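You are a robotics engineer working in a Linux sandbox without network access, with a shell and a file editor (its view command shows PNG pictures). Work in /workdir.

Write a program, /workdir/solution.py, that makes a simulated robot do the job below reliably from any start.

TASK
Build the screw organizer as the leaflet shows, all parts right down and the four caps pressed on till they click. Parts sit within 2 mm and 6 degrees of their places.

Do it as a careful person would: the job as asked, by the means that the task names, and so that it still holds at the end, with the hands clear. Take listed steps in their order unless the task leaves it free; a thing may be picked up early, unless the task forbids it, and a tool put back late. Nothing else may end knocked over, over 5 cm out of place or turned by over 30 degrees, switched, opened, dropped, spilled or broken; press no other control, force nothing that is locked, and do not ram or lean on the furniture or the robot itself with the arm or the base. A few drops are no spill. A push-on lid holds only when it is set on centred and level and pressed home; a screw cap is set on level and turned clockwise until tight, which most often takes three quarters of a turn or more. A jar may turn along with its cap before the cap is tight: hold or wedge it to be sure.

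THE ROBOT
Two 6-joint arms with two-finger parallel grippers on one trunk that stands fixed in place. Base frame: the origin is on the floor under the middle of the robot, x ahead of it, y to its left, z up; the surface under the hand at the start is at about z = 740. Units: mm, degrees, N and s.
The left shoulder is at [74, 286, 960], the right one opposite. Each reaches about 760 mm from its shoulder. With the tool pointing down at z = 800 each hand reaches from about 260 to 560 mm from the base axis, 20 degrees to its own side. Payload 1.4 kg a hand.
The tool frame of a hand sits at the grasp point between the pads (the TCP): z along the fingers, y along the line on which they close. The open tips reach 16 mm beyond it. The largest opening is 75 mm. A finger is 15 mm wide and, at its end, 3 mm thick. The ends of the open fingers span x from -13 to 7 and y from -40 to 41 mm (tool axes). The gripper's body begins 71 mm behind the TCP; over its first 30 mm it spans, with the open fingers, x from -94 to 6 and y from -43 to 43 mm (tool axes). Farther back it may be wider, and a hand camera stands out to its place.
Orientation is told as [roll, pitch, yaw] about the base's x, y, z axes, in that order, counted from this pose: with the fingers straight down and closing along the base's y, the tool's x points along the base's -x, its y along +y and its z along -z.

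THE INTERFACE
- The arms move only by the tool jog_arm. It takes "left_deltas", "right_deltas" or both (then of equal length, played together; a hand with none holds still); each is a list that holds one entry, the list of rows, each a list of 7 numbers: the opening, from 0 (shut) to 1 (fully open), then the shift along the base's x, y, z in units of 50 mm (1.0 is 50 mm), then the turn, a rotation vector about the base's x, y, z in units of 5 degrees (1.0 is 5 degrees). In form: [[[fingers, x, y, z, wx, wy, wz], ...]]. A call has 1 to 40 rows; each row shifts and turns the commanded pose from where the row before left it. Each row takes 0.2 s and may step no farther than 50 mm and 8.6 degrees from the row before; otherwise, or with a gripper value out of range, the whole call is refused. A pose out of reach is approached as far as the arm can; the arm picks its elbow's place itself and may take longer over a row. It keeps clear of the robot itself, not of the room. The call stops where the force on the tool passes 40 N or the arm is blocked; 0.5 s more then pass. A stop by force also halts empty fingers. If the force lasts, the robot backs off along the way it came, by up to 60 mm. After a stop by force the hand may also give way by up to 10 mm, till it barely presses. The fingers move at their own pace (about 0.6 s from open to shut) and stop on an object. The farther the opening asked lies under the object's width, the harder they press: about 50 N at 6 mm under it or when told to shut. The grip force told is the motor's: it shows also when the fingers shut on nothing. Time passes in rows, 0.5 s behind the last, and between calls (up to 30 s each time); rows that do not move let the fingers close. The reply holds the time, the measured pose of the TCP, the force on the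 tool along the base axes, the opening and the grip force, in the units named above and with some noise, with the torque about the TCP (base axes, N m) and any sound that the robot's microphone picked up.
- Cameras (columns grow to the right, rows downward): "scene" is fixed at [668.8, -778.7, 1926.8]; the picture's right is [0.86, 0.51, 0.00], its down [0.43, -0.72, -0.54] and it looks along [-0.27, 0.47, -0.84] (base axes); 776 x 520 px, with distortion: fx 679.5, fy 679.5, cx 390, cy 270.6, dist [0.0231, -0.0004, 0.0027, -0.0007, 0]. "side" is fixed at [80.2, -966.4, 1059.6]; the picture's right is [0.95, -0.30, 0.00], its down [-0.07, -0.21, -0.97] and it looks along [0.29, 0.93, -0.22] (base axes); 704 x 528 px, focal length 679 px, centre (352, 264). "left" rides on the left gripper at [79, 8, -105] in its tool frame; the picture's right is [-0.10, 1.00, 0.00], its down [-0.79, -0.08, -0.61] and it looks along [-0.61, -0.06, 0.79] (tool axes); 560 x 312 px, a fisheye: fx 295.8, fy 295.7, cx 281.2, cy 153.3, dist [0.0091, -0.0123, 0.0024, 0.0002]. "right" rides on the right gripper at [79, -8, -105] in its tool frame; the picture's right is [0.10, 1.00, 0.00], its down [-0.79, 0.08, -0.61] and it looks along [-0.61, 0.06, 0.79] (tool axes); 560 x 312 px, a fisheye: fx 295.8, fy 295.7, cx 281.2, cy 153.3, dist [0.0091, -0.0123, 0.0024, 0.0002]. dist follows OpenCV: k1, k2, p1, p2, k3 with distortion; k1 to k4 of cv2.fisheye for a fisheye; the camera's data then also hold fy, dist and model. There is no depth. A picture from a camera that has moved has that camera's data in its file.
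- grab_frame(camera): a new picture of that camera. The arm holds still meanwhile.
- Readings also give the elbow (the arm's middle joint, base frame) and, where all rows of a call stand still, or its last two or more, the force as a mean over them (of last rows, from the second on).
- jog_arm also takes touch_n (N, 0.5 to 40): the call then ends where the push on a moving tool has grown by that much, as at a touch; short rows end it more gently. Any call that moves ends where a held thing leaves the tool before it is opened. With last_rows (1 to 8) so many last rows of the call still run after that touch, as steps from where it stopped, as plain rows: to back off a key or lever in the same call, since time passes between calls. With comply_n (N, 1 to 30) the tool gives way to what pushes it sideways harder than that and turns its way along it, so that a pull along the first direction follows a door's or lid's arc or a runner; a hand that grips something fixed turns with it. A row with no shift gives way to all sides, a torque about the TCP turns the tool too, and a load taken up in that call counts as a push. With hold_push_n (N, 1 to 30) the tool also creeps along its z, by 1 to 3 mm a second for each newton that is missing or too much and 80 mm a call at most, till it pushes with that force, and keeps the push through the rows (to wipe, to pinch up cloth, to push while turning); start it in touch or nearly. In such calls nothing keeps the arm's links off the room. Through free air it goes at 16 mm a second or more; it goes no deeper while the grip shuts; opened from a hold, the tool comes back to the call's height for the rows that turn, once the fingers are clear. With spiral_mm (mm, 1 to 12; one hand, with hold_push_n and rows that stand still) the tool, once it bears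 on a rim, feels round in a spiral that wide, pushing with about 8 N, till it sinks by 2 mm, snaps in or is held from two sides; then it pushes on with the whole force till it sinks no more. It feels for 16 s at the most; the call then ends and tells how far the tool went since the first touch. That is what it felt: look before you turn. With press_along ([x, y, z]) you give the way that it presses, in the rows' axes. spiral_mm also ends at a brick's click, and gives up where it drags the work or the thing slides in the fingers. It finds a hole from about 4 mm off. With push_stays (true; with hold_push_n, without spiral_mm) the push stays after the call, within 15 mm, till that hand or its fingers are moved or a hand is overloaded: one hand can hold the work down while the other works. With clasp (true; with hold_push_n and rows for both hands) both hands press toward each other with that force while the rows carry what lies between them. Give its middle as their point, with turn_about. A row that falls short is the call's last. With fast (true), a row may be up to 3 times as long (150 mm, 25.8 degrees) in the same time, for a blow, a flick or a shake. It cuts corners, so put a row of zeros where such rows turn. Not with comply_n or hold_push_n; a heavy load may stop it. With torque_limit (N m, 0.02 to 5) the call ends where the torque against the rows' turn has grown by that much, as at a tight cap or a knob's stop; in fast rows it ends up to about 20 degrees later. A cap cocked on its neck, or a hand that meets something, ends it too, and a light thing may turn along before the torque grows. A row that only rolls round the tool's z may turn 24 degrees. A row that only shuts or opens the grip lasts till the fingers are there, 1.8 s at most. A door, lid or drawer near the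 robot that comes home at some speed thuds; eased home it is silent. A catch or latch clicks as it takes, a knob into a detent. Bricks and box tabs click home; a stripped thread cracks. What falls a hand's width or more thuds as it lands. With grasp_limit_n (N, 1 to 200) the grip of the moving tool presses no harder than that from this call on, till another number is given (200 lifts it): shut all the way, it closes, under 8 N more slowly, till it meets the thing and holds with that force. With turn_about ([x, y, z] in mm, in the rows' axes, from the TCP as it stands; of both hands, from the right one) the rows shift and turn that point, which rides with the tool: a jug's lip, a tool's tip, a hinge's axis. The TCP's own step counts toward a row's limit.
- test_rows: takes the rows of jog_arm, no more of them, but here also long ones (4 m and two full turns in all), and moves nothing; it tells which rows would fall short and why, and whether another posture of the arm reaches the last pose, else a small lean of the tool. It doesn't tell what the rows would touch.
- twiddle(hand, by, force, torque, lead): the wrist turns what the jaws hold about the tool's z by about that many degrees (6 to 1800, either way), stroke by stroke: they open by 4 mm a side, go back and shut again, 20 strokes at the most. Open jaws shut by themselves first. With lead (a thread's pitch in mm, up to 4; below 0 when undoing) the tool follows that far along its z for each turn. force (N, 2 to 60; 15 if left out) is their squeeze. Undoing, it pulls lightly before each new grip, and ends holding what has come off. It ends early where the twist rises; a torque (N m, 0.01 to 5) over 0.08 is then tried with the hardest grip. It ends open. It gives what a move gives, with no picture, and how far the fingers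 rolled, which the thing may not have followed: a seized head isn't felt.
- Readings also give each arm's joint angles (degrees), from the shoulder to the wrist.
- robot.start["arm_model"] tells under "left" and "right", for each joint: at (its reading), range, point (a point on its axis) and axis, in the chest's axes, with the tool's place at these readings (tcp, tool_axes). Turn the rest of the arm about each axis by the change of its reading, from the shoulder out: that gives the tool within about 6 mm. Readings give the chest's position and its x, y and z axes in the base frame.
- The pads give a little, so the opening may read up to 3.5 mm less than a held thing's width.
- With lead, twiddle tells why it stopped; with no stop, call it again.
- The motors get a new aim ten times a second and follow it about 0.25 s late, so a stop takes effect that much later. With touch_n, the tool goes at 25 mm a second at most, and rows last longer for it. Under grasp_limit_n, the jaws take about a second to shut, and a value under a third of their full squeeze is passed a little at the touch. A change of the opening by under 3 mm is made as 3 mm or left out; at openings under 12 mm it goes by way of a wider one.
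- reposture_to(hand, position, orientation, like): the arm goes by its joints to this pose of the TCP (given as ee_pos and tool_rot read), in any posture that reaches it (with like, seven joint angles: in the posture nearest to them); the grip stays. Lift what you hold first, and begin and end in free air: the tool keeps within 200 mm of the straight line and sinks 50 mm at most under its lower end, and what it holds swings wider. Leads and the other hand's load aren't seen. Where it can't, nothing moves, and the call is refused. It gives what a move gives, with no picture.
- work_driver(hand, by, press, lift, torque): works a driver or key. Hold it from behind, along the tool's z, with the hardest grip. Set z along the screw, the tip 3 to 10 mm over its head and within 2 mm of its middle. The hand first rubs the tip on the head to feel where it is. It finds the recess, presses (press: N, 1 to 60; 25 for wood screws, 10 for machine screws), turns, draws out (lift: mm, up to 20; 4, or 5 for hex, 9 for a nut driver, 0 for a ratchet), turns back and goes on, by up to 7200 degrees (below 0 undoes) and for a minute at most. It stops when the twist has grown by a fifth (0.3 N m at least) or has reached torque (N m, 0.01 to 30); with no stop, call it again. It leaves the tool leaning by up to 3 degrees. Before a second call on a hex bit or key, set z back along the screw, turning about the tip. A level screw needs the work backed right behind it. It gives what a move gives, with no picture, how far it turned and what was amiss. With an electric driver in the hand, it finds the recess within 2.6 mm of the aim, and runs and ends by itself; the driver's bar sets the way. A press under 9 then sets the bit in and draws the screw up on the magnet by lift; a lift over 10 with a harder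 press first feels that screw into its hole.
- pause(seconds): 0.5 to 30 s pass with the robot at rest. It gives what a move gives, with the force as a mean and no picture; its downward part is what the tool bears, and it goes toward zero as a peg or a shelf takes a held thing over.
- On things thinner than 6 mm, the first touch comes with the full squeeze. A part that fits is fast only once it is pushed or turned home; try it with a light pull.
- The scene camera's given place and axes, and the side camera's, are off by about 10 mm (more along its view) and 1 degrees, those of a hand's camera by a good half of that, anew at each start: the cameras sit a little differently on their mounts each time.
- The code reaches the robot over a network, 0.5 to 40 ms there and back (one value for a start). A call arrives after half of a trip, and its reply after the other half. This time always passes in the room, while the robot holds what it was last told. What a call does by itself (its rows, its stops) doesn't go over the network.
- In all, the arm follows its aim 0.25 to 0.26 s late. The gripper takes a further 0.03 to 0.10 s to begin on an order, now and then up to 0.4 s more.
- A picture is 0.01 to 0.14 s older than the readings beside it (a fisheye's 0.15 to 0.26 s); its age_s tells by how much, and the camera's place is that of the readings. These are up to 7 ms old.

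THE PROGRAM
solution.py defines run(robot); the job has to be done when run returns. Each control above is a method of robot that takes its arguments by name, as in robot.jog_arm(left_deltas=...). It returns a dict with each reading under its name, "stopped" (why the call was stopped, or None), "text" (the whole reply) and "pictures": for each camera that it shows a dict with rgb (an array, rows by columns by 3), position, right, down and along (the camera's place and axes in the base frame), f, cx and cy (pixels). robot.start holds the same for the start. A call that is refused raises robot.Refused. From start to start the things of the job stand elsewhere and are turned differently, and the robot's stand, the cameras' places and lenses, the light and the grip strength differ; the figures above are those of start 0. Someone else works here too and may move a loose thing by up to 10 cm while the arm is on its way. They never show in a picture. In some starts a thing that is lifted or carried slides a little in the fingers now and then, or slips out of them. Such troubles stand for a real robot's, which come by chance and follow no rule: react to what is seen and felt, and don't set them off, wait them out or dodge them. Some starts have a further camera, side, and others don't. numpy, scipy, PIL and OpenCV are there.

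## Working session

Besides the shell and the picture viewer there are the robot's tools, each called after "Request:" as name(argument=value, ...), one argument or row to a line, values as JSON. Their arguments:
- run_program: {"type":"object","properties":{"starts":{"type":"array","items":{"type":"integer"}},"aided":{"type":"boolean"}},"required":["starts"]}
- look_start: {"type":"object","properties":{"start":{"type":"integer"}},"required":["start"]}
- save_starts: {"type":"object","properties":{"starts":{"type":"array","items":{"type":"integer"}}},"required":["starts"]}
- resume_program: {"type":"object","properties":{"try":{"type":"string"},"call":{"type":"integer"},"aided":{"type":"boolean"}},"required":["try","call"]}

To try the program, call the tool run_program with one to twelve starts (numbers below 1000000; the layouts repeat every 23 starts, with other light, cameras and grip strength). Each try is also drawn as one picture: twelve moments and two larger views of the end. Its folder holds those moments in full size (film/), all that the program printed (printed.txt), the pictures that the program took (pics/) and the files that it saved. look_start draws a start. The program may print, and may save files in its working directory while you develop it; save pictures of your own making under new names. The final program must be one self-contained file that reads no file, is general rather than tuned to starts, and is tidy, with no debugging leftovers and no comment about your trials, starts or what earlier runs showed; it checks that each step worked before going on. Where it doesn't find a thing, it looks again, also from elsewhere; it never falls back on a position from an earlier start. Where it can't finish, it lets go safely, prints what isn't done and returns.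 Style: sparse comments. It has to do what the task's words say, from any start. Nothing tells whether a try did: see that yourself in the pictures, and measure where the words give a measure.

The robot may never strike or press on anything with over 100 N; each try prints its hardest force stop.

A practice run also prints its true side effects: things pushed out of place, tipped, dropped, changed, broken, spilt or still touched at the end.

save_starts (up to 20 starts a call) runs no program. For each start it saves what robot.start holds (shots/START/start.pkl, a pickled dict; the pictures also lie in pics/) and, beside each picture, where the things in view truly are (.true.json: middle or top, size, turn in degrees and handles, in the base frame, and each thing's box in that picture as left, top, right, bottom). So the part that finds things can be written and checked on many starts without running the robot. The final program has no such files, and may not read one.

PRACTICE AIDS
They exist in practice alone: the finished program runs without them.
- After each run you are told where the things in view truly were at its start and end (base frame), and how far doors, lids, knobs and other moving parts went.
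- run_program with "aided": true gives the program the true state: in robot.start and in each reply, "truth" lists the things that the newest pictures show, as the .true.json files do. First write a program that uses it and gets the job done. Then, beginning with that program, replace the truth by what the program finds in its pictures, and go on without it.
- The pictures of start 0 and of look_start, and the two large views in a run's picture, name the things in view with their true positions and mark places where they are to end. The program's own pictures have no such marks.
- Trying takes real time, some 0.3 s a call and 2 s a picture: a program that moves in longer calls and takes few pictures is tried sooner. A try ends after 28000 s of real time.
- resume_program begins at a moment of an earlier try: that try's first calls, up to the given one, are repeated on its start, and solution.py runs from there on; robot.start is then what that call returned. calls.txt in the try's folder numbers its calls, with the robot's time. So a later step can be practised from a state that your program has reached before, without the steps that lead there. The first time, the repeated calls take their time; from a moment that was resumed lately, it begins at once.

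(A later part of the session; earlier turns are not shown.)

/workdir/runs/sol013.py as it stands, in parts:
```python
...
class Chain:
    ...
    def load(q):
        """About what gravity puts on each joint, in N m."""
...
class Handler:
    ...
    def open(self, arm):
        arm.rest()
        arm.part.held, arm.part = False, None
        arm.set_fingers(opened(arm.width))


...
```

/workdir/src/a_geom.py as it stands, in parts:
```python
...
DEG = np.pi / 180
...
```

```bash
cd /workdir && cat src/m_insert.py src/p_main.py dev/full.py dev/log.py build.py summ.py rec.py env.py
```

```text
# ---------------------------------------------------------------- setting a part in

HOVER, DIP, WALL_SLOPE = 4, 4, 11


class Insertion:
    """Sets the part that an arm holds into a site, watched by its own camera and the other hand's."""

    def __init__(self, handler, planner, arm, site):
        self.handler, self.scene, self.mover, self.arm, self.site = handler, handler.scene, handler.mover, arm, site
        self.part, self.kind = arm.part, arm.part.kind
        reach = planner.place(arm, self.kind, site, self.mover.room(), inv(arm.grip)[None], np.array([arm.width]))
        arm.grip, arm.planned, self.lean = arm.grip @ inv(reach.twins[0]), arm.planned @ inv(reach.twins[0]), reach.leans[0]
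        arm.take(arm.read)
        keys = move(site, self.kind.keys)
        mates = [p for p in self.scene.parts if p.kind is self.kind.mate and p.site is not None]
        self.mates = [min(mates, key=lambda p: norm(p.site[:3, 3] - key)) for key in keys if mates]
        self.first = norm(move(self.scene.kit, keys) - arm.chain.root).argmin()
        self.sloped = self.kind in (LONG_WALL, SHORT_WALL)
        self.cameras = [arm]

    def goal(self, height):
        """The part's pose at a height over the site, in line with its mates as they stand."""
        T = shift(Z, height) @ self.site
        if self.mates:
            keys = move(T, self.kind.keys)
            wanted = np.array([move(mate.T @ inv(mate.site), key) for mate, key in zip(self.mates, keys)])
            swing = np.cross(unit(keys[-1] - keys[0]), unit(wanted[-1] - wanted[0]))
            T = nudge(T, np.r_[(wanted - keys).mean(0), swing * Z])
        return leaned(self.kind, T, self.lean)

    def crossing(self, rim):
        """The pose at a rim and which keys pass it. A wall goes in by one corner and leans on that post for room."""
        T, keys = self.goal(self.kind.rims[rim]), self.kind.keys
        if not self.sloped:
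            return T, np.ones(len(keys), bool)
        k, side = (self.first + rim) % 2, np.sign(keys[self.first, 0])
        slope = turn(Y, side * WALL_SLOPE / norm(keys[1] - keys[0]) / DEG)
        return T @ shift(X, side * (-2, 1.5)[rim]) @ pose(keys[k]) @ slope @ pose(-keys[k]), np.arange(2) == k

    def tool_for(self, T):
        return T @ inv(self.arm.grip)

    def drift(self):
        """How the keys move for a radian of the shoulder."""
        arm = self.arm
        return slopes(lambda q: move(arm.model.tool(q) @ arm.grip, self.kind.keys).mean(1), arm.q)[:, 1]

    def hover(self, rim, dither):
        """The tool pose from which the shoulder alone dips the keys through a rim, and the errors against it."""
        arm, keys, way = self.arm, self.kind.keys, self.drift()
        T, passing = self.crossing(rim)
        q = arm.model.solve(self.tool_for(shift(dither, 1) @ T))
        tool = arm.model.tool(q + SHOULDER_JOINT * HOVER / way[2])
        allowed = 0.45 * self.kind.play * np.where(passing, 1, 2.5)[:, None]

        def errors(tools):
            off = move(tools @ arm.grip, keys) - move(tool @ arm.grip, keys)
            aside = (off - off[..., 2:] * way / way[2]) @ self.site[:3, :2] / allowed
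            return np.concatenate([aside.reshape(off.shape[:-2] + (-1,)), off[..., 2] / 2,
                                   gap(tools, tool)[..., 3:] / (1.5 * DEG)], -1)

        return tool, errors

    def depth(self, rim):
        T, passing = self.crossing(rim)
        return (move(T, self.kind.keys) - move(self.part.T, self.kind.keys))[passing, 2].min()

    def doubt(self, views):
        """How loosely some views would fix the keys of the part and its mates, against the play."""
        total, keys = 0, move(self.part.T, self.kind.keys)
        priors = [spread((2, 0.4, 2), (0.5, 3, 0.5), self.arm.tool)] + [spread((0.5, 0.5, 0.2), 1.5)] * len(self.mates)
        for body, cov, points in zip([self.part] + self.mates, priors, [keys] + list(keys[:, None])):
            H, pivot = np.linalg.inv(cov), body.T[:3, 3]
            for view in views:
                outline = Outline(view, [body], self.scene.bodies(body), pivot, 1, 3)
                J = outline.J[outline.sure]
                H += J.T @ J / max(1, len(J) / 60)
            for point in points:
                K = np.hstack([np.eye(3), np.cross(np.eye(3), point - pivot).T])
                K = self.site[:3, :3].T @ K / np.r_[self.kind.play, 1.2][:, None]
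                total += np.trace(K @ np.linalg.solve(H, K.T)) / len(points)
        return np.sqrt(total)

    def post_watcher(self):
        """Brings the other hand's camera to where it adds most to what the own one sees."""
        arm, other = self.arm, self.arm.other
        spot = move(self.part.T, self.kind.keys).mean(0)
        q = arm.model.rough(np.array([arm.tool] + [self.tool_for(self.goal(h)) for h in (0, self.kind.rims[0] + 40)]))
        arm.lens.T = arm.tool @ arm.model.mount()
        arm.lens.blockers = arm.bodies()

        def cost(q, cameras):
            to = cameras[:, :3, 3] - spot
            return norm(to) / 130 + 2 * (unit(to) @ unit(arm.lens.eye - spot)) ** 2 + RANDOM.random(len(q))

        other.asked, options = 0, []
        for posture, camera in zip(*self.mover.vantages(other, spot, (130 + self.part.solid.radius, 400), (15, 65), cost, 24,
                                                        np.concatenate(self.mover.cloud(arm, q), 1).reshape(-1, 3))):
            other.lens.T = camera
            other.lens.blockers = arm.bodies() + other.bodies(posture)
            options.append((self.doubt([arm.lens, other.lens]), posture))
        options.sort(key=lambda option: option[0])
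        note('  watcher', np.array([o[0] for o in options[:1] + options[len(options) // 2:][:1]]), len(options), 'own', self.doubt([arm.lens]).round(2))
        if any(self.mover.try_go(other, posture) for _, posture in options[:6]):
            self.cameras = [arm, other]
        else:
            self.cameras = [arm, *self.scene.mounts]

    def measure(self, mm=0.3, degrees=0.4):
        views = [view for view in self.scene.shoot(*self.cameras) if view.placed]
        if not views or not self.handler.regrip(self.arm, views, mm, degrees):
            raise Trouble(f'the {self.kind.name} is not seen in the hand')
        for mate in self.mates:
            foot = mate.T @ shift(Z, mate.solid.low[2] + 6)
            fit = refit(mate.solid, mate.T, foot, spread((0.3, 0.3, 0.1), 0.8), views, self.scene.bodies(mate), 2)
            note('   mate', gap(fit.T, mate.site) / np.repeat([1, DEG], 3), 'q %.2f n %d' % (fit.quality, fit.count))
            if fit.quality > 0.45:
                mate.T = fit.T

    def line_up(self, rim, dither):
        for look in range(5):
            tool, errors = self.hover(rim, dither)
            note('  lineup', errors(self.arm.tool))
            if look and abs(errors(self.arm.tool)).max() < 1.25:
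                return
            if apart(tool, self.arm.tool)[0] > 4:
                self.arm.line(tool, 25)
            self.arm.trim(errors, 5)
            self.measure()

    def pass_rim(self, rim):
        for attempt in range(10):
            self.line_up(rim, self.site[:3, :2] @ (RANDOM.normal(size=2) * self.kind.play) * 0.25 * min(attempt // 2, 3))
            for extra in (0, 3):
                self.arm.dip((self.depth(rim) - DIP - extra) / self.drift()[2], False)
                felt = self.depth(rim)
                self.measure()
                note(' DIP', self.kind.name, rim, attempt, 'felt %.1f seen %.1f' % (felt, self.depth(rim)), self.arm.force)
                if self.depth(rim) > 1.6:
                    return
            self.arm.dip((self.depth(rim) + HOVER) / self.drift()[2], True)
        raise Trouble(f'the {self.kind.name} does not go in')

    def height(self):
        return (move(self.part.T, self.kind.keys) - move(self.goal(0), self.kind.keys))[:, 2].min()

    def seat(self):
        arm = self.arm
        if self.sloped:
            arm.line(self.tool_for(self.goal(42)), 25, False)
        arm.line(self.tool_for(self.goal(-1.5)), 30, False)
        for force in (4, 9, 15, 22, 28):
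            arm.press(-force * Z, self.part.T[:3, 3] if self.kind is CAP else arm.tool[:3, 3])
            clicked = 'click' in arm.sounds
            felt, f = self.height(), arm.force
            self.measure(0.5, 0.8)
            note(' PRESS', force, 'felt %.1f seen %.1f' % (felt, self.height()), f, clicked)
            if clicked if self.kind is CAP else self.height() < 0.7:
                break
        arm.rest(3)

    def run(self):
        arm = self.arm
        self.mover.come(arm, self.tool_for(self.crossing(0)[0]), Z, 12)
        self.post_watcher()
        self.measure(1, 2)
        for rim in range(len(self.kind.rims)):
            self.pass_rim(rim)
        self.seat()
        self.handler.open(arm)
        self.mover.leave(arm, upward(arm.tool))
        part = self.part
        views = self.scene.shoot(*self.cameras)
        fit = refit(part.solid, part.T, part.T, spread(0.7, 1.2), views, self.scene.bodies(part), 3)
        note(' FINAL', gap(fit.T, self.site) / np.repeat([1, DEG], 3), 'q %.2f n %d' % (fit.quality, fit.count))
        part.T, part.site = fit.T, self.site


# ---------------------------------------------------------------- the job

class Builder:
    def __init__(self, robot):
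        self.scene = Scene(robot)
        self.mover = Mover(self.scene)
        self.looker, self.planner = Looker(self.scene, self.mover), Planner(self.scene, self.mover)
        self.handler = Handler(self.scene, self.mover)

    def open_sites(self, kind):
        return [site for site in kind.sites if not any(part.site is site for part in self.scene.parts)]

    def carry(self, part, site):
        """Takes a part to a site, through as many hands as it needs."""
        for _ in range(5):
            holds, T = self.planner.holds(part, site)
            if not part.held:
                self.handler.pick(holds[0], part, T)
            elif len(holds) > 1:
                self.handler.hand_over(*holds[:2], self.planner.meetings(part.kind, *holds[:2], 6))
            else:
                Insertion(self.handler, self.planner, holds[0].arm, site).run()
                return
        raise Trouble(f'the {part.kind.name} does not come to lie right in the hand')

    def begin(self):
        self.scene.find_kit()
        for arm in self.scene.arms:
            self.mover.park(arm)
        self.looker.find_missing()

    def step(self):
        """Sets one more part in; tells whether there was one."""
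        for kind in ORDER:
            sites = self.open_sites(kind)
            if sites:
                parts = [part for part in self.scene.parts if part.kind is kind and part.site is None and part.T is not None]
                if not parts:
                    self.looker.find_missing()
                    return True
                part, site = next(((p, self.site) for p in parts if p.held), None) or self.planner.jobs(kind, parts, sites)[0]
                self.site = site
                try:
                    self.carry(part, site)
                except Trouble as trouble:
                    note('TROUBLE', trouble)
                    part.fails += 1
                    self.recover()
                return True
        return False

    def recover(self):
        """Gets the arms clear and finds out where the parts are now."""
        for arm in self.scene.arms:
            if arm.part is not None and arm.opening < arm.width - 3.7:
                arm.part.held, arm.part.T, arm.part = False, None, None
            if not arm.aim_known:
                arm.regain()
            if self.mover.spare(arm, arm.q[None], np.full((1, 3), 1e4))[0] < 0:
                self.mover.leave(arm, Z)
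        for part in self.scene.parts:
            if part.T is not None and not part.certain and not part.held:
                part.views = []
                self.looker.inspect(part)
        if any(part.T is None for part in self.scene.parts):
            self.looker.find_missing()
import os, traceback
def save_state(b, robot, name):
    sc=b.scene
    def site(p):
        return None if p.site is None else [k for k,s in enumerate(p.kind.sites) if s is p.site][0]
    st=dict(parts=[(p.T,site(p),p.held,p.fails,p.certain) for p in sc.parts],mounts=sc.mounts,start=robot.start,
            arms=[(dict(x=a.model.x,P=a.model.P,kit=a.model.kit),{k:v for k,v in vars(a).items() if k not in('robot','chain','lens','model','part','other')},
                   None if a.part is None else sc.parts.index(a.part)) for a in sc.arms], n=robot.n)
    pickle.dump(st,open(name,'wb'))
def load_state(b, st):
    sc=b.scene; sc.mounts=st['mounts']
    for p,(T,k,p.held,p.fails,p.certain) in zip(sc.parts,st['parts']):
        p.T=T; p.site=None if k is None else p.kind.sites[k]
    for a,(m,d,k) in zip(sc.arms,st['arms']):
        vars(a.model).update(m); vars(a).update(d); a.part=None if k is None else sc.parts[k]
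def run(robot):
    robot=Logged(robot); st=None
    if RESUME:
        st=pickle.load(open(RESUME,'rb')); robot.start=st['start']; robot.n=st['n']
    b=Builder(robot); t0=_time.time()
    try:
        if st: load_state(b,st)
        else: b.begin()
        for k in range(STEPS):
            save_state(b,robot,'state%d.pkl'%robot.n)
            note('=== step',sum(p.site is not None for p in b.scene.parts),'call',robot.n,'t',getattr(robot,'t',0),'real %.0f cpu %.0f'%(_time.time()-t0,_time.process_time()))
            if not b.step(): break
    except Exception: note(traceback.format_exc()); print(traceback.format_exc()[-300:])
    finally:
        save_state(b,robot,'state%d.pkl'%robot.n)
        note('=== end',sum(p.site is not None for p in b.scene.parts),'call',robot.n,'t',getattr(robot,'t',0),'real %.0f cpu %.0f'%(_time.time()-t0,_time.process_time())); robot.dump(); pickle.dump(PULSES,open('pulses.pkl','wb'))
import pickle, time as _time
class Logged:
    def __init__(self, robot):
        self._r=robot; self.start=robot.start; self.Refused=robot.Refused; self.calls=[]; self.n=0
    def __getattr__(self, name):
        f=getattr(self._r,name)
        def call(**kw):
            try: r=f(**kw)
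            except self.Refused as e:
                self.calls.append((name,kw,e)); raise
            self.calls.append((name,kw,r)); self.n+=1
            if 'time_s' in r: self.t=r['time_s']
            return r
        return call
    def dump(self):
        def slim(r):
            if isinstance(r,Exception): return RuntimeError(str(r))
            r=dict(r)
            if r.get('pictures'): r['pictures']={k:{**p,'rgb':cv2.imencode('.png',np.ascontiguousarray(p['rgb']))[1]} for k,p in r['pictures'].items()}
            return r
        pickle.dump((self.start,[(n,k,slim(r)) for n,k,r in self.calls]),open('log.pkl','wb'))
_LOG=open('dev.txt','a',buffering=1)
def note(*a):
    with np.printoptions(precision=2,suppress=True,linewidth=200): print(*a,file=_LOG)
import sys,glob
src=''.join(open(f).read() for f in sorted(glob.glob('/workdir/src/*.py')))
opts=dict(RESUME=None,STEPS=40)
for extra in sys.argv[1:]:
    if '=' in extra: k,v=extra.split('='); opts[k]=int(v) if v.isdigit() else '/workdir/runs/'+v
    else: src+='\n\n'+open(f'/workdir/dev/{extra}.py').read()
src+='\n'+''.join(f'{k}={v!r}\n' for k,v in opts.items())
open('/workdir/solution.py','w').write(src)
compile(src,'solution.py','exec'); print(len(src.splitlines()),'lines')
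import sys,re,glob
for d in sorted(glob.glob('runs/%s*'%sys.argv[1])):
    L=open(d+'/dev.txt').read().split('\n'); print('##',d)
    steps=[]; cur=None
    for l in L:
        if l.startswith('==='): cur=[l]; steps.append(cur)
        elif cur: cur.append(l)
    for st in steps:
        h=st[0].split(); txt='\n'.join(st)
        kind=re.findall(r'^holds (\D+)[-\d.]+ (.*)',txt,re.M)
        arms=''.join(a[0] for a in re.findall(r"'(left|right)'",kind[0][1])) if kind else ''
        dips=' '.join('%s:%s'%(r,s) for r,s in re.findall(r'DIP \D+(\d) \d felt \S+ seen (\S+)',txt))
        pr=' '.join('%s>%s%s'%(f,s,'!' if c=='True' else '') for f,s,c in re.findall(r'PRESS (\d+) felt \S+ seen (\S+) \[.*\] (\w+)',txt))
        fin=' '.join(re.findall(r'FINAL \[(.*)\]',txt)); fin=' '.join('%.1f'%float(x) for x in fin.split())
        tr='; '.join(re.findall(r'TROUBLE (.*)',txt)+re.findall(r'^\S*(?:Error|Trouble).*',txt,re.M))
        short=len(sys.argv)>2 and not tr and dips.count(':')<5 and h[1]!='end'
        if not short: print(h[2],'c'+h[4],'t%.0f'%float(h[6]),'r'+h[8],(kind[0][0].strip() if kind else ''),arms,'T%d'%txt.count('  trim'),'D',dips,'P',pr,'F',fin,tr[:150])
"""Replays a run with the solution it was made with; records every refit call in a neutral form."""
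import os,sys,pickle,copy,inspect; os.environ['OMP_NUM_THREADS']='1'; os.environ['OPENBLAS_NUM_THREADS']='1'
import numpy as np, cv2
class Replay:
    Refused=RuntimeError
    def __init__(s,folder):
        s.start,s.calls=pickle.load(open(folder+'/log.pkl','rb')); s.n=0
    def __getattr__(s,name):
        def call(**kw):
            n,k,r=s.calls[s.n]; s.n+=1
            assert n==name,(n,name,s.n)
            if isinstance(r,Exception): raise r
            r=dict(r)
            if r.get('pictures'): r['pictures']={k:{**p,'rgb':cv2.imdecode(p['rgb'],1)} for k,p in r['pictures'].items()}
            return r
        return call
folder=os.path.abspath(sys.argv[1]); src=open('/workdir/runs/sol%s.py'%os.path.basename(folder)[:3]).read()
os.makedirs('/tmp/rp%d'%os.getpid(),exist_ok=True); os.chdir('/tmp/rp%d'%os.getpid())
G={'__name__':'sol'}; exec(compile(src,'sol','exec'),G)
rob=Replay(folder); out=[]
names={id(k.solid):k.name for k in G['ORDER']}
names.update({id(G['FINGER_SEEN'][s]):'F%d'%s for s in (-1,1)}); names[id(G['PALM'])]='P'; names.update({id(s):'L%d'%i for i,s in enumerate(G['LINKS'])})
def bl(B): return [(names[id(b.solid)],b.T.copy()) for b in B if id(b.solid) in names]
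g0=G['Scene']._grab
def grab(self,name):
    v=g0(self,name); v.call=rob.n-1; return v
G['Scene']._grab=grab
r0=G['refit']
def refit(solid,T,pivot,cov,views,others,*a,**k):
    fit=r0(solid,T,pivot,cov,views,others,*a,**k); L=inspect.stack()[1].frame.f_locals; arm=L.get('arm'); ex={}
    if arm is not None and arm.part is not None: ex=dict(mount=arm.model.mount(),planned=arm.planned,hand=arm.hand,grip=arm.grip)
    out.append(dict(who=inspect.stack()[1].function,kind=names[id(solid)],T=T,pivot=pivot,cov=cov,others=bl(others),fit=fit.T,q=fit.quality,n=fit.count,call=rob.n,**ex,
        views=[dict(call=v.call,name=v.name,T=v.T.copy(),cast=v.cast,robot=bl(v.robot)) for v in views]))
    return fit
G['refit']=refit
G['Logged'].dump=lambda s:None; G['save_state']=lambda *a:None
G['run'](rob); print(folder,rob.n,len(rob.calls),len(out))
pickle.dump(out,open(folder+'/fits.pkl','wb'))
import os; os.environ['OMP_NUM_THREADS']='1'; os.environ['OPENBLAS_NUM_THREADS']='1'
import time,glob,sys
from tools import *
for f in sorted(glob.glob('/workdir/src/*.py')): exec(compile(open(f).read(),f,'exec'))
np.set_printoptions(precision=2,suppress=True,linewidth=170)
def kitc(s):
    t=truth(s); w=[o['centre'] for o in t if 'wall' in o['name'] or 'divider' in o['name']]
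    C={0:(395,-120),9:(395,30),14:(395,30),17:(395,-20),2:(445,30),8:(445,30),3:(445,-70),6:(445,-70),11:(445,-20),13:(445,-20),21:(445,-120),7:(545,-220),10:(545,-220),20:(545,-220),22:(545,-120)}
    return np.array(C.get(s%23,(495,30)),float)
def kitT(s): return pose([*kitc(s),740])
def overlay(v,B,k=2,others=[],im=None):
    if im is None: im=cv2.resize(np.clip(v.smooth*1.3,0,255).astype(np.uint8),None,fx=k,fy=k,interpolation=cv2.INTER_CUBIC)
    o=Outline(v,B,others,v.eye,2,1.5)
    t,w=o.match(np.zeros(6),0.8)
    for u,ww in zip(o.pixels,w):
        cv2.circle(im,tuple(np.round(((u+.5)*k-.5)*16).astype(int)),8,(0,255,0) if ww>.5 else (255,0,255),-1,cv2.LINE_AA,4)
    return im
def rp(f):
    p=json.load(open(f[:-4]+'.json')); p['rgb']=cv2.imread(f)[...,::-1].copy(); return p
class Fake:
    Refused=RuntimeError
    def __init__(s,start): s.start=start
class Replay:
    Refused=RuntimeError
    def __init__(s,folder,check=True):
        s.start,s.calls=pickle.load(open(folder+'/log.pkl','rb')); s.n=0; s.t=0
    def __getattr__(s,name):
        def call(**kw):
            n,k,r=s.calls[s.n]; s.n+=1
            assert n==name,(n,name,s.n)
            if isinstance(r,Exception): raise r
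            r=dict(r); s.t=r.get('time_s',s.t)
            if r.get('pictures'): r['pictures']={k:{**p,'rgb':cv2.imdecode(p['rgb'],1)} for k,p in r['pictures'].items()}
            return r
        return call
VERB=[True]
def note(*a):
    if VERB[0]: print(*a)
SOLIDS={k.name:k.solid for k in ORDER}; SOLIDS.update({'F%d'%s:FINGER_SEEN[s] for s in SIGNS}); SOLIDS['P']=PALM; SOLIDS.update({'L%d'%i:s for i,s in enumerate(LINKS)})
KINDS={k.name:k for k in ORDER}
class Rec:
    def __init__(s,folder):
        folder='/workdir/runs/'+folder; s.start,s.calls=pickle.load(open(folder+'/log.pkl','rb')); s.fits=pickle.load(open(folder+'/fits.pkl','rb'))
    def view(s,d):
        p=s.calls[d['call']][2]['pictures'][d['name']]; v=View({**p,'rgb':cv2.imdecode(p['rgb'],1)})
        v.T=d['T']; v.cast=d['cast']; v.robot=[Body(SOLIDS[n],T) for n,T in d['robot']]; return v
    def get(s,f): return [s.view(d) for d in f['views']], KIT+[Body(SOLIDS[n],T) for n,T in f['others']]
    def show(s,f,T=None,k=2,crop=None):
        views,others=s.get(f); ims=[]
        for v in views:
            b=Body(SOLIDS[f['kind']],f['fit'] if T is None else T); im=overlay(v,[b],k,others)
            if crop:
                c=v.project(b.T[:3,3][None])[0]; x,y=np.clip(c-np.array(crop)/2,0,v.size-crop).astype(int); im=im[y*k:(y+crop[1])*k,x*k:(x+crop[0])*k]
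            ims.append(im)
        return ims
```

View /workdir/start0/pics/000_scene.png

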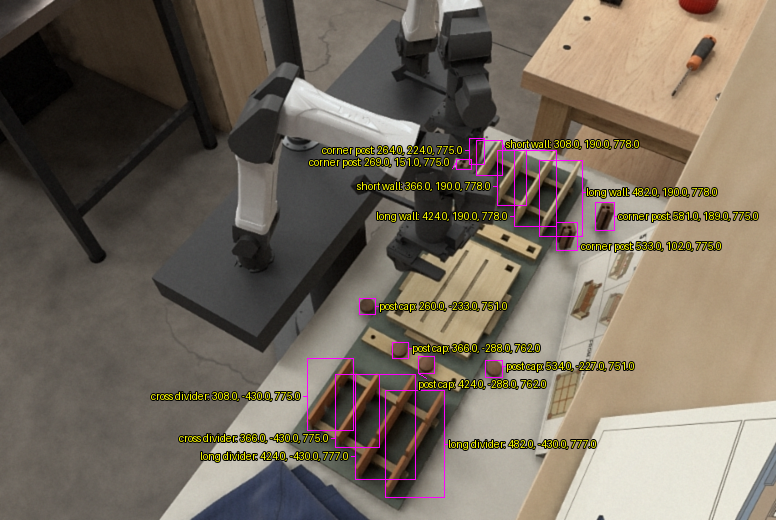

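```bash
cd /workdir && python summ.py 013 | cut -c1-230; ls runs/013_start8 | head -50; cat t47.py
```

```text
## runs/013_start0
0 c24 t65 r122 corner post r T11 D 0:1.3 0:4.4 P 4>0.4 F 0.1 0.3 0.0 0.0 -0.1 0.0 
1 c69 t127 r279 corner post l T25 D 0:1.7 P 4>0.3 F 0.3 -0.7 0.3 0.0 -0.1 0.1 
2 c130 t192 r439 corner post r T11 D 0:1.4 0:5.1 P 4>0.2 F 0.1 -0.4 -0.2 -0.5 -0.3 0.8 
3 c175 t249 r595 corner post l T0 D  P  F  the corner post is not where it was
3 c203 t317 r691 corner post l T0 D  P  F  the corner post is not where it was
3 c212 t338 r730 corner post l T0 D  P  F  the corner post is not where it was
3 c221 t364 r770 corner post lr T20 D 0:2.1 P 4>-0.2 F 0.2 -0.1 -0.1 0.1 -0.3 0.8 
4 c298 t455 r1021 long divider r T0 D  P  F  the long divider is not where it was
4 c307 t479 r1053 long divider r T0 D  P  F  the long divider is not where it was
4 c316 t503 r1087 long divider r T144 D 0:-0.6 0:-0.4 0:-0.6 0:-0.4 0:-0.9 0:-0.7 0:-0.9 0:-0.9 0:-1.2 0:-0.9 0:-1.5 0:-0.6 0:-0.8 0:-0.7 0:-0.4 0:-0.3 0:-1.4 0:-0.2 0:1.3 0:2.2 P 4>-0.8 F 0.3 -0.4 -0.3 0.0 -1.8 0.0 
5 c621 t775 r1831 long divider r T6 D 0:3.2 P 4>-0.5 F -0.0 -0.4 -0.1 -0.2 -1.2 0.1 
6 c657 t822 r1953 cross divider r T0 D  P  F  the cross divider is not where it was
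6 c663 t840 r1988 cross divider r T0 D  P  F  the cross divider is not where it was
6 c672 t862 r2023 cross divider r T0 D  P  F  the cross divider is not where it was
6 c678 t881 r2058 cross divider r T11 D 0:4.2 1:2.9 P 4>0.8 9>0.8 15>0.7 F 1.1 0.6 -0.1 0.8 0.1 1.4 
7 c737 t943 r2279 cross divider r T0 D  P  F  the cross divider is not where it was
7 c743 t959 r2305 cross divider r T0 D  P  F  the cross divider is not where it was
7 c753 t989 r2351 cross divider r T0 D  P  F  the cross divider is not where it was
7 c759 t1008 r2377 cross divider r T0 D  P  F  the cross divider is not where it was
7 c767 t1033 r2413 cross divider r T0 D  P  F  the cross divider is not where it was
7 c773 t1050 r2435   T0 D  P  F  
## runs/013_start13
0 c24 t66 r140 corner post r T23 D 0:1.9 P 4>0.7 F 0.4 -0.1 0.2 -0.1 -0.1 0.1 
1 c84 t133 r331 corner post l T18 D 0:1.5 0:5.0 P 4>0.3 F -0.1 -0.1 0.3 0.2 -0.2 0.1 
2 c139 t190 r500 corner post l T23 D 0:3.1 P 4>0.3 F 0.5 -0.1 0.1 0.2 -0.3 -0.7 
3 c199 t255 r695 corner post l T14 D 0:4.2 P 4>0.3 F 0.1 -0.0 -0.1 0.2 -0.1 -0.1 
4 c250 t311 r859 long divider r T0 D  P  F  the long divider is not where it was
4 c259 t336 r896 long divider r T0 D  P  F  the long divider is not where it was
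4 c266 t361 r934 long divider r T0 D  P  F  the long divider is not where it was
4 c276 t389 r976 long divider r T0 D  P  F  the long divider is not where it was
4 c286 t420 r1017 long divider r T0 D  P  F  the long divider is not where it was
4 c293 t443 r1050 long divider r T29 D 0:1.6 P 4>-0.5 F 0.2 0.6 -0.0 0.2 -0.9 0.1 
5 c360 t527 r1235 long divider r T0 D  P  F  the long divider is not where it was
5 c372 t564 r1291 long divider r T0 D  P  F  the long divider is not where it was
5 c379 t588 r1331 long divider r T0 D  P  F  the long divider is not where it was
5 c389 t620 r1383 long divider r T0 D  P  F  the long divider is not where it was
5 c395 t642 r1416 long divider r T0 D  P  F  the long divider is not where it was
5 c407 t684 r1477 long divider r T0 D  P  F  the long divider is not where it was
5 c419 t726 r1535 long divider r T0 D  P  F  the long divider is not where it was
5 c431 t764 r1594 long divider r T66 D 0:0.8 0:1.1 0:0.0 0:0.0 0:3.1 P 4>-1.1 F -0.2 0.8 -0.6 -0.5 -0.1 0.1 
6 c568 t904 r1943 cross divider r T0 D  P  F  the cross divider is not where it was
6 c585 t966 r2048 cross divider r T0 D  P  F  the cross divider is not where it was
6 c605 t1039 r2172   T0 D  P  F  
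## runs/013_start14
0 c24 t57 r123 corner post l T84 D 0:0.6 0:1.4 0:1.1 0:1.4 0:0.8 0:1.2 0:-0.2 0:0.1 0:1.5 0:3.4 P 4>-0.2 F 0.6 0.1 -0.3 0.0 -0.2 0.3 
1 c208 t223 r636 corner post l T5 D 0:3.1 P 4>-0.2 F 0.3 -0.2 -0.0 0.1 0.0 0.0 
2 c244 t270 r779 corner post l T22 D 0:3.3 P 4>0.5 F 0.2 -0.0 0.5 0.1 0.1 -0.4 
3 c302 t332 r957 corner post l T17 D 0:1.1 0:5.5 P 4>0.5 F 0.3 -0.0 0.0 0.1 0.1 -0.1 
4 c359 t394 r1136 long divider r T0 D  P  F  the long divider is not where it was
4 c368 t414 r1167 long divider r T0 D  P  F  the long divider is not where it was
4 c375 t437 r1199 long divider r T39 D 0:-0.1 0:-0.2 0:1.8 P 4>-0.9 F 0.6 -1.0 0.0 0.0 -2.0 -0.0 
5 c463 t530 r1442 long divider r T0 D  P  F  the long divider is not where it was
5 c469 t551 r1471 long divider r T0 D  P  F  the long divider is not where it was
5 c478 t579 r1511 long divider r T0 D  P  F  the long divider is not where it was
5 c484 t596 r1538 long divider r T0 D  P  F  the long divider is not where it was
5 c491 t623 r1579 long divider r T0 D  P  F  the long divider is not where it was
5 c498 t647 r1613 long divider r T0 D  P  F  the long divider is not where it was
5 c510 t692 r1674 long divider r T0 D  P  F  the long divider is not where it was
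5 c516 t713 r1708 long divider r T36 D 0:0.0 0:0.3 0:0.6 0:3.2 P 4>-0.6 F -0.2 0.3 -0.1 -0.2 -0.2 0.2 
6 c607 t804 r1942 cross divider r T0 D  P  F  the cross divider is not where it was
6 c617 t834 r1991 cross divider r T0 D  P  F  the cross divider is not where it was
6 c625 t864 r2040 cross divider r T0 D  P  F  the cross divider is not where it was
6 c632 t889 r2082 cross divider r T0 D  P  F  the cross divider is not where it was
6 c642 t922 r2144 cross divider r T0 D  P  F  the cross divider is not where it was
6 c653 t955 r2198   T0 D  P  F  
## runs/013_start15
0 c32 t83 r165   T0 D  P  F  no grasp takes the corner post to its place
0 c64 t158 r285   T0 D  P  F  no grasp takes the corner post to its place
0 c72 t176 r314 corner post r T49 D 0:1.0 0:1.1 0:1.7 P 4>0.3 F 0.4 0.2 0.2 -0.1 -0.3 -0.7 
1 c174 t275 r579 corner post l T26 D 0:1.0 0:4.0 P 4>0.4 F 0.4 -0.3 0.2 0.0 -0.7 -0.3 
2 c239 t341 r765   T0 D  P  F  numpy._core._exceptions._UFuncOutputCastingError: Cannot cast ufunc 'add' output from dtype('float64') to dtype('int64') with casting rule 'same_kind'
2 c239 t341 r765   T0 D  P  F  
## runs/013_start21
0 c31 t89 r155 corner post l T21 D 0:1.0 0:6.2 P 4>0.6 F 0.4 -0.2 0.3 0.1 0.1 0.1 
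1 c89 t153 r322 corner post r T16 D 0:1.8 P 4>-0.1 F 0.1 0.1 0.2 -0.2 -0.1 0.1 
2 c141 t208 r473 corner post r T0 D  P  F  the corner post is not where it was
2 c188 t346 r662 corner post l T20 D 0:1.5 0:4.1 P 4>0.4 F 0.4 0.2 0.3 0.1 -0.1 -0.8 
3 c247 t415 r865 corner post lrl T20 D 0:0.0 0:3.7 P 4>0.5 F -0.1 0.0 0.2 -0.2 0.0 0.6 
4 c329 t550 r1250 long divider r T19 D 0:2.1 P 4>-2.1 F 0.6 0.9 0.3 -0.3 -2.1 -0.0 
5 c381 t618 r1419 long divider r T26 D 0:1.9 P 4>-0.8 F 0.7 -0.8 -0.2 -0.0 -1.6 0.0 
6 c444 t696 r1596 cross divider r T29 D 0:4.5 1:2.0 P 4>0.6 F 1.5 0.3 0.2 0.1 0.3 1.5 
7 c517 t776 r1829 cross divider r T0 D  P  F  the cross divider is not where it was
7 c527 t802 r1870 cross divider r T0 D  P  F  the cross divider is not where it was
7 c533 t819 r1897 cross divider r T0 D  P  F  the cross divider is not where it was
7 c539 t836 r1925 cross divider r T0 D  P  F  the cross divider is not where it was
7 c545 t855 r1957 cross divider r T0 D  P  F  the cross divider is not where it was
7 c551 t872 r1988 cross divider r T0 D  P  F  the cross divider is not where it was
7 c561 t903 r2038 cross divider r T0 D  P  F  the cross divider is not where it was
7 c567 t926 r2077 cross divider r T0 D  P  F  the cross divider is not where it was
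7 c577 t950 r2126 cross divider r T0 D  P  F  the cross divider is not where it was
7 c587 t975 r2172 cross divider r T0 D  P  F  the cross divider is not where it was
7 c593 t992 r2200 cross divider r T0 D  P  F  the cross divider is not where it was
7 c603 t1023 r2244 cross divider r T0 D  P  F  the cross divider is not where it was
7 c611 t1045 r2283   T0 D  P  F  
## runs/013_start8
0 c20 t35 r91 corner post l T19 D 0:1.6 0:7.2 P 4>-0.0 F -0.1 -0.2 -0.1 -0.3 0.1 -0.2 
1 c78 t110 r272 corner post l T27 D 0:2.1 P 4>0.2 F 0.3 -0.5 -0.0 0.1 -0.2 0.0 
2 c143 t188 r475 corner post l T10 D 0:1.5 0:5.0 P 4>0.2 F 0.2 -0.0 0.1 -0.1 -0.1 0.7 
3 c189 t249 r644 corner post l T21 D 0:2.6 P 4>0.3 F 0.5 0.0 0.1 0.2 -0.3 -0.1 
4 c247 t312 r822 long divider r T20 D 0:1.6 0:3.7 P 4>0.4 F 0.4 0.6 0.1 0.1 -1.6 0.1 
5 c308 t381 r996 long divider r T62 D 0:-0.1 0:0.0 0:-0.5 0:-0.6 0:-0.5 0:-0.4 0:1.7 P 4>0.5 F -0.3 -0.1 2.2 -1.3 -0.3 0.0 
6 c456 t522 r1361 cross divider r T41 D 0:1.4 0:5.5 1:2.1 P 4>3.6 9>-0.6 F 0.6 -1.0 -0.5 -1.7 0.2 0.8 
7 c551 t623 r1687 cross divider r T4 D  P  F  the fingers did not close on the cross divider
7 c568 t658 r1773 cross divider r T0 D  P  F  the cross divider is not where it was
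7 c578 t687 r1815 cross divider r T0 D  P  F  the cross divider is not where it was
7 c587 t703 r1841 cross divider r T0 D  P  F  the cross divider is not where it was
7 c599 t735 r1888 cross divider r T0 D  P  F  the cross divider is not where it was
7 c612 t770 r1944 cross divider r T0 D  P  F  the cross divider is not where it was
7 c622 t802 r1996 cross divider r T1 D  P  F  the cross divider is not seen in the hand
7 c636 t828 r2061 cross divider - r T10 D 0:5.8 1:2.4 P 4>-1.7 F 0.9 -0.4 -0.4 0.1 0.1 2.1 
8 c672 t864 r2200 long wall l T281 D 0:1.4 0:1.4 0:1.3 0:1.2 0:-0.8 0:-0.7 0:-5.5 0:-3.4 0:0.2 0:0.9 0:5.5 1:-0.6 1:-1.0 1:-4.6 1:-4.2 1:-2.6 1:-1.9 1:-2.0 1:-1.6 1:-1.4 1:-0.6 1:1.3 1:1.9 P 4>25.5 9>6.8 15>-0.2 F 10.1 3.1 -3.7 1.
9 c1185 t1336 r3785 long wall l T37 D 0:2.6 1:2.9 P 4>-19.6 F 2.8 -2.8 -7.5 -5.2 -7.2 1.0 
10 c1272 t1442 r4058 short wall l T0 D  P  F  the short wall has shifted
10 c1275 t1456 r4081 short wall l T63 D 0:1.8 1:-2.3 1:0.5 P  F  the short wall is not seen in the hand
10 c1394 t1582 r4505 short wall - l T5 D  P  F  the short wall is not seen in the hand
10 c1408 t1605 r4558   T0 D  P  F  
calls.txt
dev.txt
film
film.png
fits.pkl
log.pkl
pics
printed.txt
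pulses.pkl
solution.py
state1185.pkl
state1272.pkl
state1275.pkl
state1394.pkl
state1408.pkl
state143.pkl
state189.pkl
state20.pkl
state247.pkl
state308.pkl
state456.pkl
state551.pkl
state568.pkl
state578.pkl
state587.pkl
state599.pkl
state612.pkl
state622.pkl
state636.pkl
state672.pkl
state78.pkl
from env import *
def place(v,others,me):
    marks=[b for b in others if b in KIT or abs(b.T[1,3])>250 and b.solid not in (POST.solid,CAP.solid)]
    return fit_camera(v,v.T,spread(1.5,.4),marks,[b for b in others if b not in marks]+[me],(4,2.5,2.5))
U=np.repeat([1,DEG],3)
if __name__=='__main__':
 for run in ('013_start0','013_start14','013_start21','013_start8','013_start13'):
  R=Rec(run); print(run); last=None
  F=[f for f in R.fits if f['who']=='regrip' and len(f['views'])>1]
  groups=[list(g) for _,g in itertools.groupby(F,key=lambda f:f['planned'].tobytes())]
  for g in groups:
   for f in g[1:3:2]:
    views,others=R.get(f); me=Body(SOLIDS[f['kind']],f['fit'])
    for v in views: place(v,others,me)
    tool=views[0].T@inv(f['mount']); G=inv(tool)@me.T
    pl=inv(f['planned']); d=gap(G@pl,np.eye(4)); exp=tool@nudge(np.eye(4),d*[1,0,1,0,1,0])@f['planned']
    B=Bundle([me],[tool[:3,3]],[exp],[spread((1,.6,1),1,tool)],views,others); q=B.fit()
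    tool=views[0].T@inv(f['mount']); Rr=np.kron(np.eye(2),tool[:3,:3].T); sd=np.sqrt(np.diag(Rr@B.cov[:6,:6]@Rr.T))/U
    print('  ',f['hand'][0],f['kind'].ljust(14),'old',(d/U)[[1,3,5]],'new',(gap(inv(tool)@me.T@pl,np.eye(4))/U)[[1,3,5]],'sd',sd,'q',q)
```

```bash
cd /workdir && for d in runs/013_*; do grep '=== end' $d/dev.txt; done; nproc; cat > t48.py <<'E'
from env import *
P=[]
for f in glob.glob('runs/013_*/pulses.pkl'): P+=pickle.load(open(f,'rb'))
print(len(P))
for j in range(6):
    rows=[]
    for hand,before,step,wanted,push,read,bias,fr in P:
        if step[j]:
            w=np.sign(step[j]); rows.append((abs(step[j]),wanted[j]*w,(push[j]-before[j])*w,(read[j]-before[j])*w,(push[j]-before[j]-bias[j])*w,fr[j]))
    r=np.array(rows)/DEG
    print('J',j+1,len(r),'friction',np.percentile(r[:,5],[10,50,90]))
    for lo,hi in((0,.1),(.1,.2),(.2,.3),(.3,.5),(.5,1.3)):
        k=(r[:,1]>lo)&(r[:,1]<=hi)
        if k.sum()>3: print('   wanted %.2f n %3d  got pct'%(r[k,1].mean(),k.sum()),np.percentile(r[k,3],[10,25,50,75,90]),'stuck %.2f'%(r[k,3]<.03).mean(),'rms err %.2f'%np.sqrt(np.mean((r[k,3]-r[k,1])**2)))
    o=np.array([(read[j]-before[j])/DEG for hand,before,step,wanted,push,read,bias,fr in P if not step[j]])
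    print('   idle', np.percentile(abs(o),[50,90,97,99]))
E
python t48.py
```

```text
=== end 7 call 773 t 1050.1 real 2435 cpu 126
=== end 6 call 605 t 1039.1 real 2172 cpu 150
=== end 6 call 653 t 955.4 real 2198 cpu 123
=== end 2 call 239 t 341.0 real 765 cpu 50
=== end 7 call 611 t 1045.0 real 2283 cpu 150
=== end 10 call 1408 t 1605.1 real 4558 cpu 152
2
1410Traceback (most recent call last):
  File "/workdir/t48.py", line 11, in <module>
    print('J',j+1,len(r),'friction',np.percentile(r[:,5],[10,50,90]))
                                                  ~^^^^^
IndexError: too many indices for array: array is 1-dimensional, but 2 were indexed
```

```bash
cd /workdir && sed -i 's/    r=np.array(rows)\/DEG/    if not rows: continue\n    r=np.array(rows)\/DEG/' t48.py && python t48.py; cat dev/dyn2.py | head -50
```

```text
1410
J 2 79 friction [0.08 0.23 0.4 ]
   wanted 0.28 n  10  got pct [0.09 0.13 0.31 0.57 0.68] stuck 0.00 rms err 0.24
   wanted 0.40 n  52  got pct [0.08 0.2  0.39 0.63 0.77] stuck 0.04 rms err 0.27
   wanted 0.59 n  17  got pct [0.3  0.63 0.86 1.02 1.27] stuck 0.06 rms err 0.44
   idle [0.01 0.04 0.07 0.09]
J 3 1 friction [0.72 0.72 0.72]
   idle [0.02 0.09 0.22 0.4 ]
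J 4 505 friction [0.52 0.77 1.15]
   wanted 0.09 n   9  got pct [-0.02 -0.    0.02  0.1   0.32] stuck 0.56 rms err 0.14
   wanted 0.16 n 111  got pct [-0.02  0.01  0.09  0.26  0.42] stuck 0.33 rms err 0.18
   wanted 0.25 n 172  got pct [-0.02  0.01  0.09  0.31  0.47] stuck 0.38 rms err 0.22
   wanted 0.38 n 177  got pct [-0.03  0.    0.09  0.43  0.64] stuck 0.40 rms err 0.34
   wanted 0.62 n  36  got pct [0.03 0.51 0.72 0.98 1.1 ] stuck 0.11 rms err 0.39
   idle [0.02 0.07 0.13 0.18]
J 5 538 friction [0.6  0.79 1.01]
   wanted 0.06 n  54  got pct [-0.01 -0.    0.02  0.1   0.2 ] stuck 0.56 rms err 0.08
   wanted 0.15 n 105  got pct [0.   0.04 0.1  0.19 0.33] stuck 0.23 rms err 0.13
   wanted 0.25 n 117  got pct [0.04 0.1  0.2  0.32 0.39] stuck 0.08 rms err 0.16
   wanted 0.38 n 208  got pct [0.18 0.27 0.38 0.51 0.59] stuck 0.01 rms err 0.15
   wanted 0.61 n  54  got pct [0.49 0.59 0.72 0.9  0.99] stuck 0.02 rms err 0.22
   idle [0.01 0.04 0.07 0.09]
J 6 823 friction [0.56 0.73 0.92]
   wanted 0.06 n 161  got pct [-0.01  0.    0.02  0.09  0.14] stuck 0.57 rms err 0.08
   wanted 0.15 n 189  got pct [-0.    0.04  0.09  0.2   0.25] stuck 0.23 rms err 0.12
   wanted 0.25 n 209  got pct [0.06 0.14 0.22 0.31 0.42] stuck 0.06 rms err 0.14
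   wanted 0.38 n 173  got pct [0.17 0.3  0.41 0.56 0.68] stuck 0.01 rms err 0.19
   wanted 0.67 n  91  got pct [0.52 0.69 0.83 1.03 1.19] stuck 0.00 rms err 0.27
   idle [0.02 0.05 0.07 0.09]
import os
def run(robot):
    s=int(os.getcwd().split('start')[-1]); rng=np.random.default_rng(s)
    arms=[Arm(robot,h) for h in ('left','right')]
    aim=np.array([a.read for a in arms]); log=[]
    def rd(r):
        a=np.array([arm.chain.solve(read_pose(r,arm.hand)) for arm in arms])
        b=np.array([(np.delete(r[arm.hand+'_joint angles'],2)-arm.chain.zero)*arm.chain.sign*DEG for arm in arms])
        return a,b
    def send(rows,tag,extra=0):
        nonlocal aim
        rows=np.array(rows); kw={}
        for k,arm in enumerate(arms):
            P=arm.chain.tool(np.vstack([aim[k],rows[:,k]]))
            st=gap(P[1:],P[:-1])/np.repeat([50,5*DEG],3)
            kw[arm.hand+'_deltas']=[[[1.0,*x] for x in st.tolist()]]
        r=robot.jog_arm(**kw); aim=rows[-1]; R=[rd(r)]
        if r['stopped'] or 'short' in r['text']: print('STOP',r['text'][:200])
        for _ in range(extra): R.append(rd(robot.pause(seconds=.5)))
        R=np.array(R); log.append((tag,rows,R,r['time_s'])); return R.mean(0)[1]*0+R.mean(0)[0]
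    goal=np.array([arm.chain.solve(pose(p)@turn(Y,165)) for arm,p in zip(arms,([380,230,930],[520,-200,920]))])
    q=send(np.linspace(aim,goal,16)[1:],'go')
    band=np.array([arm._band(g) for arm,g in zip(arms,goal)])
    def probe(tag):
        c=aim.copy(); out=[]
        for w in (1,-1):
            q=send(list(np.linspace(aim,c+w*3*DEG,5)[1:])+[c+w*3*DEG]*3,'p'); out.append((aim-q)/DEG)
        send(np.linspace(aim,c,3)[1:],'p'); note(tag,'centre',(out[0]+out[1]).ravel()/2,'band',(out[0]-out[1]).ravel()/2)
    def cart(d):
        return np.array([arm.chain.solve(nudge(arm.chain.tool(a),d)) for arm,a in zip(arms,aim)])
    probe('start'); probe('again')
    for k in range(30): send([cart(np.repeat([.04,.04*DEG],3))],'t')
    probe('30 tiny calls'); probe('again')
    for k in range(2): send([cart(-np.repeat([.02,.02*DEG],3)*(i+1)) for i in range(30)],'t')
    probe('60 tiny rows'); probe('again')
    for k in range(30): send([aim],'t')
    probe('still'); probe('again')
    for n in range(2):
        for k in range(20): send([goal+rng.normal(size=(2,6))*.5*DEG],'t')
        send([goal],'t'); probe('random'); probe('again')
```

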